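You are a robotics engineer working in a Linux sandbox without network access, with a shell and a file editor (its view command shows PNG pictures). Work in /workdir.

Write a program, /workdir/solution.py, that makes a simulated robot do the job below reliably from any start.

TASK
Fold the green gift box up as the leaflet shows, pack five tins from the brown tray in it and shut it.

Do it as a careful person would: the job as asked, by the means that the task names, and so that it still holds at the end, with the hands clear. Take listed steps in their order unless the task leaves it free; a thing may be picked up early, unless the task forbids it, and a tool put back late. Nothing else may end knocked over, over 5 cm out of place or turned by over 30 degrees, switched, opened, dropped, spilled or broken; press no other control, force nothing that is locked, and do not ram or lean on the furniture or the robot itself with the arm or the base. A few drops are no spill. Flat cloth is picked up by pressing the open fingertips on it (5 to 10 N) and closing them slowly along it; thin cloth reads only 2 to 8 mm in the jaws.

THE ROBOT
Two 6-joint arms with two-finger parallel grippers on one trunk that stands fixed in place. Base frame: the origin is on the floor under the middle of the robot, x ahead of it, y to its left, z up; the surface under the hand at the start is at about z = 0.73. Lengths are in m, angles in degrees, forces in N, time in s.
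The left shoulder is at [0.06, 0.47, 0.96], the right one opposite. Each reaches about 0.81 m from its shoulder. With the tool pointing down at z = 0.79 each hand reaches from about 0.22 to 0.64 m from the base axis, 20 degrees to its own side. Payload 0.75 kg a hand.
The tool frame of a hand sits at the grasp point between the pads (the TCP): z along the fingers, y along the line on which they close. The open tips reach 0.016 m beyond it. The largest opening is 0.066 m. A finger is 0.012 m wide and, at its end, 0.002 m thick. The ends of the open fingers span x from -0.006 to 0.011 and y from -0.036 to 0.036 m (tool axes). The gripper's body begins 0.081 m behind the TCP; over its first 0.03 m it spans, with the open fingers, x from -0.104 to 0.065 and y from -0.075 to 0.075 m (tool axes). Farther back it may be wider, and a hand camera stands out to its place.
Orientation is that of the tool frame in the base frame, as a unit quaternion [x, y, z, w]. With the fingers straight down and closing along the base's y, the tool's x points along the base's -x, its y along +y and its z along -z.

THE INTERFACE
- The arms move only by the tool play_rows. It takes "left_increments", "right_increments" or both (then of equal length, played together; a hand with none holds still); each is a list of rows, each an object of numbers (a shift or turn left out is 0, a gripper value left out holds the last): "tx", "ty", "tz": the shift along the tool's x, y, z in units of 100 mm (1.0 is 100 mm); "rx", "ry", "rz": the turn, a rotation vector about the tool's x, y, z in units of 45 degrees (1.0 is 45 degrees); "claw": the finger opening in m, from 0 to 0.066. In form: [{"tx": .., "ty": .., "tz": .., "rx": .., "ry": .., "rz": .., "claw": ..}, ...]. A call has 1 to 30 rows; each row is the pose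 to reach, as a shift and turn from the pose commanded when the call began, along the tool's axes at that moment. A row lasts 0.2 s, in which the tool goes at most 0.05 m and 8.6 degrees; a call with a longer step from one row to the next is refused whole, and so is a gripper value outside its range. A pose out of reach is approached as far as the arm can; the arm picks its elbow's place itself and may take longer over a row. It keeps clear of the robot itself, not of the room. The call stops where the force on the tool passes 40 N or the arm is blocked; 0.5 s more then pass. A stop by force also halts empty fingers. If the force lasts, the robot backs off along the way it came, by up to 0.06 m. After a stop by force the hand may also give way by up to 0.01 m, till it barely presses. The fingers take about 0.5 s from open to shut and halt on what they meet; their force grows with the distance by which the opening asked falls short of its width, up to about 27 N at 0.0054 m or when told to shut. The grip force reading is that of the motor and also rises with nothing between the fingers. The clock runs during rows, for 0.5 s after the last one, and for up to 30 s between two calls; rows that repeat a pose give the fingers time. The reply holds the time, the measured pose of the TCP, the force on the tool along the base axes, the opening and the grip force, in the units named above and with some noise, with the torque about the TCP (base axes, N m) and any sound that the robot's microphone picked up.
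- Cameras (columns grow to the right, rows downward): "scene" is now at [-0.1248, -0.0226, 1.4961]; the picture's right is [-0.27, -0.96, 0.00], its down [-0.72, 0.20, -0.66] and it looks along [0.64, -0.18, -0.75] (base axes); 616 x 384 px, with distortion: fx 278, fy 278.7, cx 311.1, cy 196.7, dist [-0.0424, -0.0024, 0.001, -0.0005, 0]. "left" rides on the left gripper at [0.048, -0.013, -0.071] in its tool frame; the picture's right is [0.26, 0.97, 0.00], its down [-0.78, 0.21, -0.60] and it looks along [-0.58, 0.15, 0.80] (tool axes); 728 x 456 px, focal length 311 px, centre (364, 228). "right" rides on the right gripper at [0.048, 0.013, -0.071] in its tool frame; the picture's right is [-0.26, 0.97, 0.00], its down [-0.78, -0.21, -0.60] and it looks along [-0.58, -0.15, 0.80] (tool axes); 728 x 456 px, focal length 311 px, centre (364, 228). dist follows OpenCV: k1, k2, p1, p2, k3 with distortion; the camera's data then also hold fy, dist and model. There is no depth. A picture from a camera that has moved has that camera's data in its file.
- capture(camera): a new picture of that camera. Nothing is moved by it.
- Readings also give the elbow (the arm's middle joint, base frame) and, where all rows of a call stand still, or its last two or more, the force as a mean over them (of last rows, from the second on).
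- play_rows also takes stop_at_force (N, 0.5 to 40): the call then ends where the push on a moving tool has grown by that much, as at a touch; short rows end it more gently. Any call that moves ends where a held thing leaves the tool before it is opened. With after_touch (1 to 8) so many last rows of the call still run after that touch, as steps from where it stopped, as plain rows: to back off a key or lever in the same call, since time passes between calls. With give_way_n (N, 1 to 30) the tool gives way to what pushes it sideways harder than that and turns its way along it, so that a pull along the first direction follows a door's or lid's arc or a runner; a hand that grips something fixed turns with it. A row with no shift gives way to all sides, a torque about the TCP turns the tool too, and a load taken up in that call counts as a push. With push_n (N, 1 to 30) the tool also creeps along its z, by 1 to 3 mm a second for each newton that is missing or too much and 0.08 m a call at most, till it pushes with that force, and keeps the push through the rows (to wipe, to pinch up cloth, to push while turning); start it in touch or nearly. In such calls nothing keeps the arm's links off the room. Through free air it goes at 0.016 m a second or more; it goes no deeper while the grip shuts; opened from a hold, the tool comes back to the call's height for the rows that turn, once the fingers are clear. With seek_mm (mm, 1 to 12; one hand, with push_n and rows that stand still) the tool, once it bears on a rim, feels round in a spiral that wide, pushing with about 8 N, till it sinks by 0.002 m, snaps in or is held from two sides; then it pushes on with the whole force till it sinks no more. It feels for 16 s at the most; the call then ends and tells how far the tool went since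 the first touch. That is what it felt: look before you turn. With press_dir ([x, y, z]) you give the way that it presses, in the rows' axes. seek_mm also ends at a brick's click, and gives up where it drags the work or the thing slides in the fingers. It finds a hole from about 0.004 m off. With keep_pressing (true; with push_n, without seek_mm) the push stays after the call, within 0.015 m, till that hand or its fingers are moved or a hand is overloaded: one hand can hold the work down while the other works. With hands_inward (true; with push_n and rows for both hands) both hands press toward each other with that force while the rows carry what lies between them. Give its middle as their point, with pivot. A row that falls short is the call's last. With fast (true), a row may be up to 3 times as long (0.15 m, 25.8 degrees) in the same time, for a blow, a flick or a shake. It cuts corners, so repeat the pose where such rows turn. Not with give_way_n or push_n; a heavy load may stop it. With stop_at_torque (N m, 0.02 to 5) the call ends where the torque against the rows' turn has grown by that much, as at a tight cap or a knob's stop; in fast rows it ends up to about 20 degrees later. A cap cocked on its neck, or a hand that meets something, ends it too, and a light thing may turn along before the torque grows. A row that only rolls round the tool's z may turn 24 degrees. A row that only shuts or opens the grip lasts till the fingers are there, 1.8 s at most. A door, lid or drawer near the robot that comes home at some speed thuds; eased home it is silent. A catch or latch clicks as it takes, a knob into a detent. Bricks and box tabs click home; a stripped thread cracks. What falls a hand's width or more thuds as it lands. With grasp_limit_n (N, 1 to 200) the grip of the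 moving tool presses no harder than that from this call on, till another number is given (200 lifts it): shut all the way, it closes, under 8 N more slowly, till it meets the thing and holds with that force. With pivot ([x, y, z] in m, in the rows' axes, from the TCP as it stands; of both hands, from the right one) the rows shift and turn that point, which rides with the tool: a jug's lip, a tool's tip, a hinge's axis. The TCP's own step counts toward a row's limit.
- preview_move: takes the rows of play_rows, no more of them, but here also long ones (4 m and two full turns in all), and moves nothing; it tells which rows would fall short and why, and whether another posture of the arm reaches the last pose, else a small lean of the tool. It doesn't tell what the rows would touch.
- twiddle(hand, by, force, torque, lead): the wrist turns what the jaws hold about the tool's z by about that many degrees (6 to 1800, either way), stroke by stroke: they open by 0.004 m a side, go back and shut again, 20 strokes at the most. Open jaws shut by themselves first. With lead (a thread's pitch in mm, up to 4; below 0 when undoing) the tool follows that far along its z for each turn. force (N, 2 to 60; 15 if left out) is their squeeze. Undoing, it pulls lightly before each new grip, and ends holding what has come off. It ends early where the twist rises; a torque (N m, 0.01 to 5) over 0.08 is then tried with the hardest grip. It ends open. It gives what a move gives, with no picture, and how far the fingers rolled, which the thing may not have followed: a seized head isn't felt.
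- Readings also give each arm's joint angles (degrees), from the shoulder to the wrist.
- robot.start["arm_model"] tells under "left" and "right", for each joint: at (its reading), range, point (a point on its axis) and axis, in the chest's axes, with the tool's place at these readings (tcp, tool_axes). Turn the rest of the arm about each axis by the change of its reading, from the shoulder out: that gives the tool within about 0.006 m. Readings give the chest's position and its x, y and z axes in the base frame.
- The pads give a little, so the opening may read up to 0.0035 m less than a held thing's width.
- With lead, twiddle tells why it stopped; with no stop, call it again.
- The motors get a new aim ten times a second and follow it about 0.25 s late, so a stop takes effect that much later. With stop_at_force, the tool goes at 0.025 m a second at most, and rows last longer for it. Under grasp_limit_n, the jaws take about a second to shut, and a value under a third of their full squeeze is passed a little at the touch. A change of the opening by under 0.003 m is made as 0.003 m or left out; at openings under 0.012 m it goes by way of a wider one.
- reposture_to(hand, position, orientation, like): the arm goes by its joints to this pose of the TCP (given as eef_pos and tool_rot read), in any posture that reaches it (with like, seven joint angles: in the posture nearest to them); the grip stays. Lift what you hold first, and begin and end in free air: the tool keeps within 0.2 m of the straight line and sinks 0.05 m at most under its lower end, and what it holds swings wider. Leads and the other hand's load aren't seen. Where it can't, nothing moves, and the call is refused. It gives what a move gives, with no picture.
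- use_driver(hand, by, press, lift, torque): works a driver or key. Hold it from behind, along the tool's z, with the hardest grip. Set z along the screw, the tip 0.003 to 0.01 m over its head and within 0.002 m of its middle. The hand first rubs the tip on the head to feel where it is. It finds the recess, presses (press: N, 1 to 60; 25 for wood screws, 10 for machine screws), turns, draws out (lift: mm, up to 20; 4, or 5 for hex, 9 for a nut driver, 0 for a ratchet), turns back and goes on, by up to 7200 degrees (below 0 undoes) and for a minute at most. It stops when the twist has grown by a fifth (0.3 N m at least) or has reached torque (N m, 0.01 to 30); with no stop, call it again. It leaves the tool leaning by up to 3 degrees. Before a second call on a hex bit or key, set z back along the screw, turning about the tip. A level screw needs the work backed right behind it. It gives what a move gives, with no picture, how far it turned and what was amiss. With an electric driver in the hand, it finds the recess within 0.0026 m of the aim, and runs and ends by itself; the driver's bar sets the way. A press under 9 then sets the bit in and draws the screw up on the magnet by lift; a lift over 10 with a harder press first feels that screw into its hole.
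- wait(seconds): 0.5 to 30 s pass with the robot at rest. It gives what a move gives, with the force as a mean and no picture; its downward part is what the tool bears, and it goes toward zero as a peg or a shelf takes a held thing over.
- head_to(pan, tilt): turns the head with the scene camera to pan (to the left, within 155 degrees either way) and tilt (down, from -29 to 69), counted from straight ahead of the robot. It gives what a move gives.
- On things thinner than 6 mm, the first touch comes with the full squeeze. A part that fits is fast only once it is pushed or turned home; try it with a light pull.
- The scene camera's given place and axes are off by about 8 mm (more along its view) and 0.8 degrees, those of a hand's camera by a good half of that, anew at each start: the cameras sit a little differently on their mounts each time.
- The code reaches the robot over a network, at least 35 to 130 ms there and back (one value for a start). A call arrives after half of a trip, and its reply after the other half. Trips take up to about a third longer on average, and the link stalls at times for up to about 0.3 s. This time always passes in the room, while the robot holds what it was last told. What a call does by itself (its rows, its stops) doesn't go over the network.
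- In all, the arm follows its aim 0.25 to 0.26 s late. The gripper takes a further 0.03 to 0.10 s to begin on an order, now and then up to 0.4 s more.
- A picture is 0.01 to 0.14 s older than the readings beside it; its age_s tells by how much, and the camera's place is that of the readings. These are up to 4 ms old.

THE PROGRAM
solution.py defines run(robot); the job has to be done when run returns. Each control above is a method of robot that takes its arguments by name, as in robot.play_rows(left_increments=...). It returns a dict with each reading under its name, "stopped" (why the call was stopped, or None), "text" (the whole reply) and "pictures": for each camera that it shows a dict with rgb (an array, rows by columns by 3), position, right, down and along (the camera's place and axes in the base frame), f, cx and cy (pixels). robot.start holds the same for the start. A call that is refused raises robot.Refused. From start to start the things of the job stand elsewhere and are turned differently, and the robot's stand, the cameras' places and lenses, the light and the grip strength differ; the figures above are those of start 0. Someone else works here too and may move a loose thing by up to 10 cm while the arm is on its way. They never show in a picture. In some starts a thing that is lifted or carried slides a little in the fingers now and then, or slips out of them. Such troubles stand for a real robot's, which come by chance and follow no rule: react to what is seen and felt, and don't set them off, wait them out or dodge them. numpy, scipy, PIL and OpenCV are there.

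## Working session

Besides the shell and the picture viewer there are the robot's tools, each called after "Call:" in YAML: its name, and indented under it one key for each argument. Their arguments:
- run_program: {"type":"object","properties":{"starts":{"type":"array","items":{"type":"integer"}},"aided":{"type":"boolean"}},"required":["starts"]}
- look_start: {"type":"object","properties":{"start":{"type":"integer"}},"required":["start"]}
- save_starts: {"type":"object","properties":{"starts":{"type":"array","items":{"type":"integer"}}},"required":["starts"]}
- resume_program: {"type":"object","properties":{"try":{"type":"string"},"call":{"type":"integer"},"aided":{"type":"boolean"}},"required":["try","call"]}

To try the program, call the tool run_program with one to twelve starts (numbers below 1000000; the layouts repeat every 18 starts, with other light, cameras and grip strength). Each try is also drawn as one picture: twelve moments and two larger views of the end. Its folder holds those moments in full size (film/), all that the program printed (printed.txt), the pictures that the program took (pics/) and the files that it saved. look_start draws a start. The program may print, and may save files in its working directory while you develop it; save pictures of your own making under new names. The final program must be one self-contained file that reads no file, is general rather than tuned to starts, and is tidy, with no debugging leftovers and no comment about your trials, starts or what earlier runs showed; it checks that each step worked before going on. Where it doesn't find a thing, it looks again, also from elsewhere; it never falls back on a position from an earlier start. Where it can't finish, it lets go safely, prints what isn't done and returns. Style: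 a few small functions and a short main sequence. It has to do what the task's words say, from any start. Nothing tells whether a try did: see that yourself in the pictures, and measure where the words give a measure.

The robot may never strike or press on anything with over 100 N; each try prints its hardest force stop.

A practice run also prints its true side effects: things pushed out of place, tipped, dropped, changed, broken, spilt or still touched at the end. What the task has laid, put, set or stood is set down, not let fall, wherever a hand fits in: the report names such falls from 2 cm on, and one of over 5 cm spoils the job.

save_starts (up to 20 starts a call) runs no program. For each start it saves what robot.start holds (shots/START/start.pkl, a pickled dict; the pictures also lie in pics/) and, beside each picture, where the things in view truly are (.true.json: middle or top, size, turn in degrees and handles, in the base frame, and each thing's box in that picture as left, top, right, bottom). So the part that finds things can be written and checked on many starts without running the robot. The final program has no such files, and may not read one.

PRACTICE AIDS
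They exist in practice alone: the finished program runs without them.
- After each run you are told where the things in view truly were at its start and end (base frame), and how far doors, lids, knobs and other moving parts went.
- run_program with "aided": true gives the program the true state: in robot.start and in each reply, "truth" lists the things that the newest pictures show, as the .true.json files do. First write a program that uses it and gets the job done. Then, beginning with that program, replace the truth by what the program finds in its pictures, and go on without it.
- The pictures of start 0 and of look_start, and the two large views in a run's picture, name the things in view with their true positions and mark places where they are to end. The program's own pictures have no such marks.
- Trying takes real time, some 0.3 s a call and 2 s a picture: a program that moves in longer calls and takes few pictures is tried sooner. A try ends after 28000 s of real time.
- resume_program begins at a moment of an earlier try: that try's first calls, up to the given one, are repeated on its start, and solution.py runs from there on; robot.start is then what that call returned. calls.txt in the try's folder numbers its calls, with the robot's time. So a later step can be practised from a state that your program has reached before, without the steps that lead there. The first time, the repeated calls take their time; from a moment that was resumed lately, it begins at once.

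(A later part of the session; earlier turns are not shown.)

Call:
run_program:
  starts: [0,3,5,10,12,13]
  aided: true

```text
start 0: the program ran to its end; ended at 1342 s after 694 calls; force stops 0; side effects: none; picture: runs/055_start0/film.png
truly, at the start (base frame, m): green gift box middle [0.358, 0.21, 0.731], turned -11.0 degrees; tin middle [0.418, -0.11, 0.749], turned 71.0 degrees; green gift box inside top [0.358, 0.212, 0.733], turned -11.0 degrees; tin middle [0.46, -0.168, 0.749], turned 46.0 degrees; tin middle [0.346, -0.117, 0.749], turned 121.0 degrees; tin middle [0.388, -0.175, 0.749], turned 96.0 degrees; tin middle [0.316, -0.182, 0.749], turned 146.0 degrees; brown tray middle [0.385, -0.144, 0.737], turned 96.0 degrees; green gift box front wall middle [0.335, 0.095, 0.731], turned to -0.0 degrees (shut 90.0, open 0.0); green gift box wall top middle [0.329, 0.068, 0.731], turned to -0.0 degrees (shut 90.0, open 0.0); green gift box inner wall middle [0.324, 0.04, 0.731], turned to 0.0 degrees (shut 90.0, open 0.0); green gift box left front ear middle [0.226, 0.117, 0.731], turned to -0.0 degrees (shut 90.0, open 0.0); green gift box right front ear middle [0.444, 0.073, 0.731], turned to -0.0 degrees (shut 90.0, open 0.0); green gift box left side middle [0.249, 0.232, 0.731], turned to 0.0 degrees (shut 90.0, open 0.0); green gift box right side middle [0.468, 0.188, 0.731], turned to 0.0 degrees (shut 90.0, open 0.0); gift box leaflet middle [0.621, 0.148, 0.863], turned -93.0 degrees
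truly, at the end (base frame, m): green gift box middle [0.342, 0.056, 0.731], turned -3.0 degrees; yellow t-shirt middle [0.533, 0.785, 0.741], its own corners (two of the hem, then the upper outer ends) [[0.643, 0.813, 0.743], [0.642, 0.737, 0.738], [0.563, 0.719, 0.739], [0.562, 0.848, 0.741]], the middle of its top edge [0.645, 0.79, 0.739], 28% lying open
truly, parts that move: green gift box front wall turns from 90 (shut) to 0 (open) degrees: -0 at the start, -0.6 to 90.9 on the way, 89.5 at the end; green gift box wall top turns from 90 (shut) to 0 (open) degrees: -0 at the start, -1.7 to 82.4 on the way, 82.2 at the end; green gift box inner wall turns from 90 (shut) to 0 (open) degrees: 0 at the start, 0 to 124.5 on the way, 96.9 at the end; green gift box left front ear turns from 90 (shut) to 0 (open) degrees: -0 at the start, -0.2 to 138.6 on the way, 89.6 at the end; green gift box right front ear turns from 90 (shut) to 0 (open) degrees: -0 at the start, -0.9 to 139.7 on the way, 89.6 at the end; green gift box left side turns from 90 (shut) to 0 (open) degrees: 0 at the start, 0 to 133.8 on the way, 89.5 at the end; green gift box right side turns from 90 (shut) to 0 (open) degrees: 0 at the start, 0 to 135 on the way, 89.5 at the end; green gift box lid flap turns from 90 (shut) to 0 (open) degrees: 0 at the start, 0 to 134.5 on the way, 86.2 at the end
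                                                                                                                                                                                                                                                                                                                                                                                                                                                                                                                                                                                                                                                                                                                                                                                                                                                                                                                                                                                                                                                                                                                                                                                                                                                                                                                                                                                                                                                                                                                                                                                                                                                                                                                                                                                                                                                                                                                                                                                                                                                                                                                                                                                                                                                                                                                                                                                                                                                                                                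                                                                                                  .

start 3: the program ran to its end; ended at 1240 s after 852 calls; force stops 0; side effects: none; picture: runs/055_start3/film.png
truly, at the start (base frame, m): green gift box middle [0.41, 0.059, 0.731], turned -3.0 degrees; tin middle [0.452, -0.301, 0.749], turned 127.0 degrees; green gift box inside top [0.41, 0.061, 0.733], turned -3.0 degrees; tin middle [0.509, -0.257, 0.749], turned 77.0 degrees; tin middle [0.395, -0.344, 0.749], turned 177.0 degrees; tin middle [0.443, -0.23, 0.749], turned 102.0 degrees; tin middle [0.386, -0.273, 0.749], turned 152.0 degrees; green gift box left side middle [0.299, 0.066, 0.731], turned to 0.0 degrees (shut 90.0, open 0.0); green gift box left front ear middle [0.292, -0.052, 0.731], turned to -0.0 degrees (shut 90.0, open 0.0); green gift box left back ear middle [0.306, 0.182, 0.731], turned to 0.0 degrees (shut 90.0, open 0.0); green gift box front wall middle [0.403, -0.058, 0.731], turned to -0.0 degrees (shut 90.0, open 0.0); green gift box back wall middle [0.417, 0.175, 0.731], turned to -0.0 degrees (shut 90.0, open 0.0); brown tray middle [0.433, -0.276, 0.737], turned 127.0 degrees; green gift box wall top middle [0.401, -0.086, 0.731], turned to -0.0 degrees (shut 90.0, open 0.0); green gift box right side middle [0.522, 0.052, 0.731], turned to 0.0 degrees (shut 90.0, open 0.0); green gift box inner wall middle [0.4, -0.114, 0.731], turned to 0.0 degrees (shut 90.0, open 0.0)
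truly, at the end (base frame, m): green gift box middle [0.35, 0.428, 0.732], turned -14.0 degrees; tin middle [0.452, -0.301, 0.749], turned 127.0 degrees; green gift box inside top [0.351, 0.43, 0.733], turned -14.0 degrees; tin middle [0.509, -0.257, 0.749], turned 77.0 degrees; tin middle [0.395, -0.344, 0.749], turned 177.0 degrees; tin middle [0.443, -0.23, 0.749], turned 102.0 degrees; tin middle [0.386, -0.273, 0.749], turned 152.0 degrees; green gift box left back ear middle [0.311, 0.533, 0.761], turned to 82.2 degrees (shut 90.0, open 0.0); green gift box right back ear middle [0.434, 0.502, 0.761], turned to 82.7 degrees (shut 90.0, open 0.0); green gift box back wall middle [0.379, 0.542, 0.732], turned to -0.0 degrees (shut 90.0, open 0.0); green gift box left side middle [0.262, 0.45, 0.756], turned to 79.2 degrees (shut 90.0, open 0.0); green gift box lid middle [0.406, 0.65, 0.732], turned to 0.0 degrees (shut 90.0, open 0.0); green gift box left lid wing middle [0.308, 0.678, 0.732], turned to 0.8 degrees (shut 90.0, open 0.0); green gift box right side middle [0.438, 0.406, 0.756], turned to 80.3 degrees (shut 90.0, open 0.0); green gift box right lid wing middle [0.505, 0.628, 0.732], turned to 0.1 degrees (shut 90.0, open 0.0); green gift box left front ear middle [0.267, 0.354, 0.761], turned to 82.0 degrees (shut 90.0, open 0.0)
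truly, parts that move: green gift box left side turns from 90 (shut) to 0 (open) degrees: 0 at the start, 0 to 135.2 on the way, 79.2 at the end; green gift box left front ear turns from 90 (shut) to 0 (open) degrees: -0 at the start, -1.2 to 139.7 on the way, 82 at the end; green gift box left back ear turns from 90 (shut) to 0 (open) degrees: 0 at the start, -1.2 to 139.6 on the way, 82.2 at the end; green gift box front wall turns from 90 (shut) to 0 (open) degrees: -0 at the start, -1.4 to 0.7 on the way, -0 at the end; green gift box back wall turns from 90 (shut) to 0 (open) degrees: -0 at the start, -0.2 to 0.7 on the way, -0 at the end; green gift box wall top turns from 90 (shut) to 0 (open) degrees: -0 at the start, -1.1 to 14.7 on the way, 0.4 at the end; green gift box right side turns from 90 (shut) to 0 (open) degrees: 0 at the start, 0 to 135.2 on the way, 80.3 at the end; green gift box inner wall turns from 90 (shut) to 0 (open) degrees: 0 at the start, 0 to 34.6 on the way, 14.7 at the end
                                                                                                                                                                                                                                                                                                                                                                                                                                                                                                                                                                                                                                                                                                                                                                                                                                                                                                                                                                                                                                                                                                                                                                                                                                                                                                                                                                                                                                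                                                                                                                                                                                                                                                                                                                                                                                                                                                                                                                                                                                                                                                                                                                                                                                                                                                                                                                                                                                                                                                                                                                                                                  .

start 5: the program ran to its end; ended at 430 s after 349 calls; force stops 0; side effects: tea box inner is still touched; tea box right side is still touched; picture: runs/055_start5/film.png
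truly, at the start (base frame, m): green gift box middle [0.356, 0.345, 0.731], turned 27.0 degrees; tin middle [0.418, 0.015, 0.749], turned 20.0 degrees; green gift box inside top [0.355, 0.346, 0.733], turned 27.0 degrees; tin middle [0.382, -0.047, 0.749], turned -30.0 degrees; tin middle [0.418, -0.109, 0.749], turned -55.0 degrees; tin middle [0.346, -0.11, 0.749], turned -80.0 degrees; tin middle [0.454, -0.047, 0.749], turned -5.0 degrees; brown tray middle [0.409, -0.063, 0.737], turned -30.0 degrees; green gift box front wall middle [0.408, 0.24, 0.731], turned to -0.0 degrees (shut 90.0, open 0.0); green gift box wall top middle [0.421, 0.215, 0.731], turned to -0.0 degrees (shut 90.0, open 0.0); green gift box inner wall middle [0.433, 0.19, 0.731], turned to 0.0 degrees (shut 90.0, open 0.0); green gift box left front ear middle [0.309, 0.19, 0.731], turned to -0.0 degrees (shut 90.0, open 0.0); green gift box left side middle [0.256, 0.295, 0.731], turned to 0.0 degrees (shut 90.0, open 0.0); green gift box right front ear middle [0.508, 0.289, 0.731], turned to -0.0 degrees (shut 90.0, open 0.0); green gift box right side middle [0.456, 0.395, 0.731], turned to 0.0 degrees (shut 90.0, open 0.0); green gift box back wall middle [0.304, 0.449, 0.731], turned to -0.0 degrees (shut 90.0, open 0.0)
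truly, at the end (base frame, m): tin middle [0.418, 0.015, 0.749], turned 20.0 degrees; tin middle [0.382, -0.047, 0.749], turned -30.0 degrees; tin middle [0.418, -0.109, 0.749], turned -55.0 degrees; tin middle [0.346, -0.11, 0.749], turned -80.0 degrees; tin middle [0.454, -0.047, 0.749], turned -5.0 degrees
truly, parts that move: green gift box front wall turns from 90 (shut) to 0 (open) degrees: -0 at the start, -0 to 0.3 on the way, 0 at the end; green gift box wall top turns from 90 (shut) to 0 (open) degrees: -0 at the start, -0.1 to -0 on the way, -0 at the end; green gift box inner wall turns from 90 (shut) to 0 (open) degrees: 0 at the start, 0 to 0 on the way, -0 at the end; green gift box left front ear turns from 90 (shut) to 0 (open) degrees: -0 at the start, -0 to 0.3 on the way, 0.3 at the end; green gift box left side turns from 90 (shut) to 0 (open) degrees: 0 at the start, 0 to 0.1 on the way, 0 at the end; green gift box right front ear turns from 90 (shut) to 0 (open) degrees: -0 at the start, -0.1 to -0 on the way, -0.1 at the end; green gift box right side turns from 90 (shut) to 0 (open) degrees: 0 at the start, 0 to 40.6 on the way, 11.4 at the end; green gift box back wall turns from 90 (shut) to 0 (open) degrees: -0 at the start, -0 to -0 on the way, -0 at the end
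                                                                                                                                                                                                                                                                                                                                                                                                                                                                                                                                                                                                                                                                                                                                                                                                                                                                                                                                                                                                                                                                                                                                                                                                                                                                                                                                                                                                                                                                                                                                                                                                                                                                                                                                                                                                                                                                                                                                                                                                                                                                                                                                                                                                                                                                                                                                                                                                                                                                                                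                                                                                                  .

start 10: the program ran to its end; ended at 1401 s after 871 calls; force stops 2, the hardest at 40 N; side effects: none; picture: runs/055_start10/film.png
truly, at the start (base frame, m): green gift box middle [0.364, 0.171, 0.731], turned 5.0 degrees; tin middle [0.504, -0.222, 0.749], turned -66.0 degrees; green gift box inside top [0.364, 0.173, 0.733], turned 5.0 degrees; tin middle [0.375, -0.159, 0.749], turned -166.0 degrees; tin middle [0.38, -0.23, 0.749], turned -141.0 degrees; tin middle [0.444, -0.262, 0.749], turned -91.0 degrees; tin middle [0.44, -0.191, 0.749], turned -116.0 degrees; brown tray middle [0.426, -0.218, 0.737], turned -116.0 degrees; green gift box front wall middle [0.373, 0.055, 0.731], turned to -0.0 degrees (shut 90.0, open 0.0); green gift box wall top middle [0.375, 0.026, 0.731], turned to -0.0 degrees (shut 90.0, open 0.0); green gift box left front ear middle [0.262, 0.045, 0.731], turned to -0.0 degrees (shut 90.0, open 0.0); green gift box left side middle [0.252, 0.162, 0.731], turned to 0.0 degrees (shut 90.0, open 0.0); green gift box inner wall middle [0.377, -0.002, 0.731], turned to 0.0 degrees (shut 90.0, open 0.0); green gift box right front ear middle [0.484, 0.063, 0.731], turned to -0.0 degrees (shut 90.0, open 0.0); green gift box right side middle [0.475, 0.18, 0.731], turned to 0.0 degrees (shut 90.0, open 0.0); green gift box back wall middle [0.354, 0.287, 0.731], turned to -0.0 degrees (shut 90.0, open 0.0)
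truly, at the end (base frame, m): green gift box middle [0.403, 0.481, 0.732], turned -18.0 degrees; tin middle [0.504, -0.222, 0.749], turned -66.0 degrees; green gift box inside top [0.404, 0.483, 0.733], turned -18.0 degrees; tin middle [0.375, -0.159, 0.749], turned -166.0 degrees; tin middle [0.38, -0.23, 0.749], turned -141.0 degrees; tin middle [0.444, -0.262, 0.749], turned -91.0 degrees; tin middle [0.44, -0.191, 0.749], turned -116.0 degrees; green gift box left back ear middle [0.372, 0.588, 0.761], turned to 82.7 degrees (shut 90.0, open 0.0); green gift box left side middle [0.317, 0.51, 0.756], turned to 79.8 degrees (shut 90.0, open 0.0); green gift box right back ear middle [0.492, 0.548, 0.761], turned to 83.3 degrees (shut 90.0, open 0.0); green gift box left front ear middle [0.315, 0.413, 0.761], turned to 82.4 degrees (shut 90.0, open 0.0); green gift box back wall middle [0.44, 0.592, 0.732], turned to -0.0 degrees (shut 90.0, open 0.0); green gift box right side middle [0.489, 0.453, 0.756], turned to 80.5 degrees (shut 90.0, open 0.0); green gift box right front ear middle [0.433, 0.374, 0.761], turned to 81.3 degrees (shut 90.0, open 0.0); green gift box left lid wing middle [0.38, 0.733, 0.732], turned to 0.4 degrees (shut 90.0, open 0.0); green gift box lid middle [0.475, 0.698, 0.732], turned to 0.0 degrees (shut 90.0, open 0.0)
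truly, parts that move: green gift box front wall turns from 90 (shut) to 0 (open) degrees: -0 at the start, -1.5 to 0.7 on the way, -0 at the end; green gift box wall top turns from 90 (shut) to 0 (open) degrees: -0 at the start, -0.2 to 14.7 on the way, 1 at the end; green gift box left front ear turns from 90 (shut) to 0 (open) degrees: -0 at the start, -1.7 to 140.6 on the way, 82.4 at the end; green gift box left side turns from 90 (shut) to 0 (open) degrees: 0 at the start, 0 to 135.6 on the way, 79.8 at the end; green gift box inner wall turns from 90 (shut) to 0 (open) degrees: 0 at the start, 0 to 32.5 on the way, 13.3 at the end; green gift box right front ear turns from 90 (shut) to 0 (open) degrees: -0 at the start, -1.5 to 138.4 on the way, 81.3 at the end; green gift box right side turns from 90 (shut) to 0 (open) degrees: 0 at the start, -0.1 to 135.3 on the way, 80.5 at the end; green gift box back wall turns from 90 (shut) to 0 (open) degrees: -0 at the start, -1.1 to 0.5 on the way, -0 at the end
                                                                                                                                                                                                                                                                                                                                                                                                                                                                                                                                                                                                                                                                                                                                                                                                                                                                                                                                                                                                                                                                                                                                                                                                                                                                                                                                                                                                                          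                                                                                                                                                                                                                                                                                                                                                                                                                                                                                                                                                                                                                                                                                                                                                                                                                                                                                                                                                                                                                                                                                                                                                                        .

start 12: the program ran to its end; ended at 1286 s after 844 calls; force stops 0; side effects: none; picture: runs/055_start12/film.png
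truly, at the start (base frame, m): green gift box middle [0.374, 0.223, 0.731], turned -5.0 degrees; tin middle [0.414, -0.204, 0.749], turned 0.0 degrees; green gift box inside top [0.374, 0.224, 0.733], turned -5.0 degrees; tin middle [0.304, -0.11, 0.749], turned 100.0 degrees; tin middle [0.372, -0.086, 0.749], turned 75.0 degrees; tin middle [0.359, -0.157, 0.749], turned 50.0 degrees; tin middle [0.426, -0.133, 0.749], turned 25.0 degrees; brown tray middle [0.379, -0.133, 0.737], turned 50.0 degrees; green gift box front wall middle [0.363, 0.106, 0.731], turned to -0.0 degrees (shut 90.0, open 0.0); green gift box wall top middle [0.361, 0.078, 0.731], turned to -0.0 degrees (shut 90.0, open 0.0); green gift box inner wall middle [0.358, 0.05, 0.731], turned to 0.0 degrees (shut 90.0, open 0.0); green gift box left front ear middle [0.252, 0.116, 0.731], turned to -0.0 degrees (shut 90.0, open 0.0); green gift box right front ear middle [0.474, 0.096, 0.731], turned to -0.0 degrees (shut 90.0, open 0.0); green gift box left side middle [0.262, 0.233, 0.731], turned to 0.0 degrees (shut 90.0, open 0.0); green gift box right side middle [0.485, 0.213, 0.731], turned to 0.0 degrees (shut 90.0, open 0.0); green gift box back wall middle [0.384, 0.339, 0.731], turned to -0.0 degrees (shut 90.0, open 0.0)
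truly, at the end (base frame, m): green gift box middle [0.423, 0.564, 0.732], turned -20.0 degrees; tin middle [0.414, -0.204, 0.749], turned 0.0 degrees; green gift box inside top [0.424, 0.565, 0.733], turned -20.0 degrees; tin middle [0.304, -0.11, 0.749], turned 100.0 degrees; tin middle [0.372, -0.086, 0.749], turned 75.0 degrees; tin middle [0.359, -0.157, 0.749], turned 50.0 degrees; tin middle [0.426, -0.133, 0.749], turned 25.0 degrees; green gift box left side middle [0.338, 0.594, 0.756], turned to 80.7 degrees (shut 90.0, open 0.0); green gift box left front ear middle [0.334, 0.497, 0.761], turned to 81.3 degrees (shut 90.0, open 0.0); green gift box left back ear middle [0.395, 0.672, 0.761], turned to 81.8 degrees (shut 90.0, open 0.0); green gift box right front ear middle [0.451, 0.456, 0.761], turned to 82.0 degrees (shut 90.0, open 0.0); green gift box front wall middle [0.384, 0.454, 0.732], turned to -0.1 degrees (shut 90.0, open 0.0); green gift box right side middle [0.508, 0.533, 0.756], turned to 80.5 degrees (shut 90.0, open 0.0); green gift box wall top middle [0.374, 0.427, 0.732], turned to 1.1 degrees (shut 90.0, open 0.0); green gift box right back ear middle [0.514, 0.629, 0.761], turned to 82.2 degrees (shut 90.0, open 0.0); green gift box inner wall middle [0.365, 0.402, 0.74], turned to 18.2 degrees (shut 90.0, open 0.0)
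truly, parts that move: green gift box front wall turns from 90 (shut) to 0 (open) degrees: -0 at the start, -1.5 to 1 on the way, -0.1 at the end; green gift box wall top turns from 90 (shut) to 0 (open) degrees: -0 at the start, -0.4 to 14.7 on the way, 1.1 at the end; green gift box inner wall turns from 90 (shut) to 0 (open) degrees: 0 at the start, 0 to 41.8 on the way, 18.2 at the end; green gift box left front ear turns from 90 (shut) to 0 (open) degrees: -0 at the start, -1.8 to 138.9 on the way, 81.3 at the end; green gift box right front ear turns from 90 (shut) to 0 (open) degrees: -0 at the start, -1.3 to 139.7 on the way, 82 at the end; green gift box left side turns from 90 (shut) to 0 (open) degrees: 0 at the start, 0 to 135.7 on the way, 80.7 at the end; green gift box right side turns from 90 (shut) to 0 (open) degrees: 0 at the start, 0 to 135.3 on the way, 80.5 at the end; green gift box back wall turns from 90 (shut) to 0 (open) degrees: -0 at the start, -0.9 to 0.7 on the way, 0 at the end
                                                                                                                                                                                                                                                                                                                                                                                                                                                                                                                                                                                                                                                                                                                                                                                                                                                                                                                                                                                                                                                                                                                                                                                                                                                                                                                                                                                                                              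                                                                                                                                                                                                                                                                                                                                                                                                                                                                                                                                                                                                                                                                                                                                                                                                                                                                                                                                                                                                                                                                                                                                                                    .

start 13: the program ran to its end; ended at 896 s after 533 calls; force stops 3, the hardest at 40 N; side effects: none; picture: runs/055_start13/film.png
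truly, at the start (base frame, m): green gift box middle [0.448, 0.116, 0.731], turned -19.0 degrees; tin middle [0.464, -0.324, 0.749], turned -89.0 degrees; green gift box inside top [0.449, 0.117, 0.733], turned -19.0 degrees; tin middle [0.534, -0.335, 0.749], turned -64.0 degrees; tin middle [0.554, -0.212, 0.749], turned 11.0 degrees; tin middle [0.58, -0.279, 0.749], turned -14.0 degrees; tin middle [0.509, -0.268, 0.749], turned -39.0 degrees; green gift box left front ear middle [0.304, 0.041, 0.731], turned to -0.0 degrees (shut 90.0, open 0.0); green gift box front wall middle [0.41, 0.005, 0.731], turned to -0.0 degrees (shut 90.0, open 0.0); green gift box left side middle [0.342, 0.152, 0.731], turned to 0.0 degrees (shut 90.0, open 0.0); green gift box wall top middle [0.401, -0.022, 0.731], turned to -0.0 degrees (shut 90.0, open 0.0); green gift box inner wall middle [0.392, -0.048, 0.731], turned to 0.0 degrees (shut 90.0, open 0.0); green gift box right front ear middle [0.515, -0.032, 0.731], turned to -0.0 degrees (shut 90.0, open 0.0); brown tray middle [0.533, -0.287, 0.737], turned -39.0 degrees; green gift box left back ear middle [0.38, 0.262, 0.731], turned to 0.0 degrees (shut 90.0, open 0.0); green gift box right side middle [0.554, 0.079, 0.731], turned to 0.0 degrees (shut 90.0, open 0.0)
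truly, at the end (base frame, m): green gift box middle [0.339, -0.007, 0.732], turned 8.0 degrees; tin middle [0.464, -0.324, 0.749], turned -89.0 degrees; green gift box inside top [0.339, -0.005, 0.733], turned 8.0 degrees; tin middle [0.534, -0.335, 0.749], turned -64.0 degrees; tin middle [0.554, -0.212, 0.749], turned 11.0 degrees; tin middle [0.58, -0.279, 0.749], turned -14.0 degrees; tin middle [0.509, -0.268, 0.749], turned -39.0 degrees; green gift box lid flap middle [0.294, 0.325, 0.732], turned to 0.9 degrees (shut 90.0, open 0.0); brown tray middle [0.533, -0.287, 0.737], turned -39.0 degrees
truly, parts that move: green gift box left front ear turns from 90 (shut) to 0 (open) degrees: -0 at the start, -0.3 to 139.3 on the way, 83 at the end; green gift box front wall turns from 90 (shut) to 0 (open) degrees: -0 at the start, -2 to 91.8 on the way, 49.9 at the end; green gift box left side turns from 90 (shut) to 0 (open) degrees: 0 at the start, 0 to 133.9 on the way, 80 at the end; green gift box wall top turns from 90 (shut) to 0 (open) degrees: -0 at the start, -1.6 to 59.5 on the way, 31.9 at the end; green gift box inner wall turns from 90 (shut) to 0 (open) degrees: 0 at the start, -1.5 to 123.1 on the way, 33.6 at the end; green gift box right front ear turns from 90 (shut) to 0 (open) degrees: -0 at the start, -1.6 to 139.7 on the way, 95.4 at the end; green gift box left back ear turns from 90 (shut) to 0 (open) degrees: 0 at the start, 0 to 140.6 on the way, 82.8 at the end; green gift box right side turns from 90 (shut) to 0 (open) degrees: 0 at the start, 0 to 133.5 on the way, 79.7 at the end
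                                                                                                                                                                                                                                                                                                                                                                                                                                                                                                                                                                                                                                                                                                                                                                                                                                                                                                                                                                                                                                                                                                                                                                                                                                                                                                                                                                                                                                                                                                                                                                                                                                                                                                                                                                                                                                                                                                                                                                                                                                                                                                                                                                                                                                                                                                                                                                                                                                                                                                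                                                                                                  .
```

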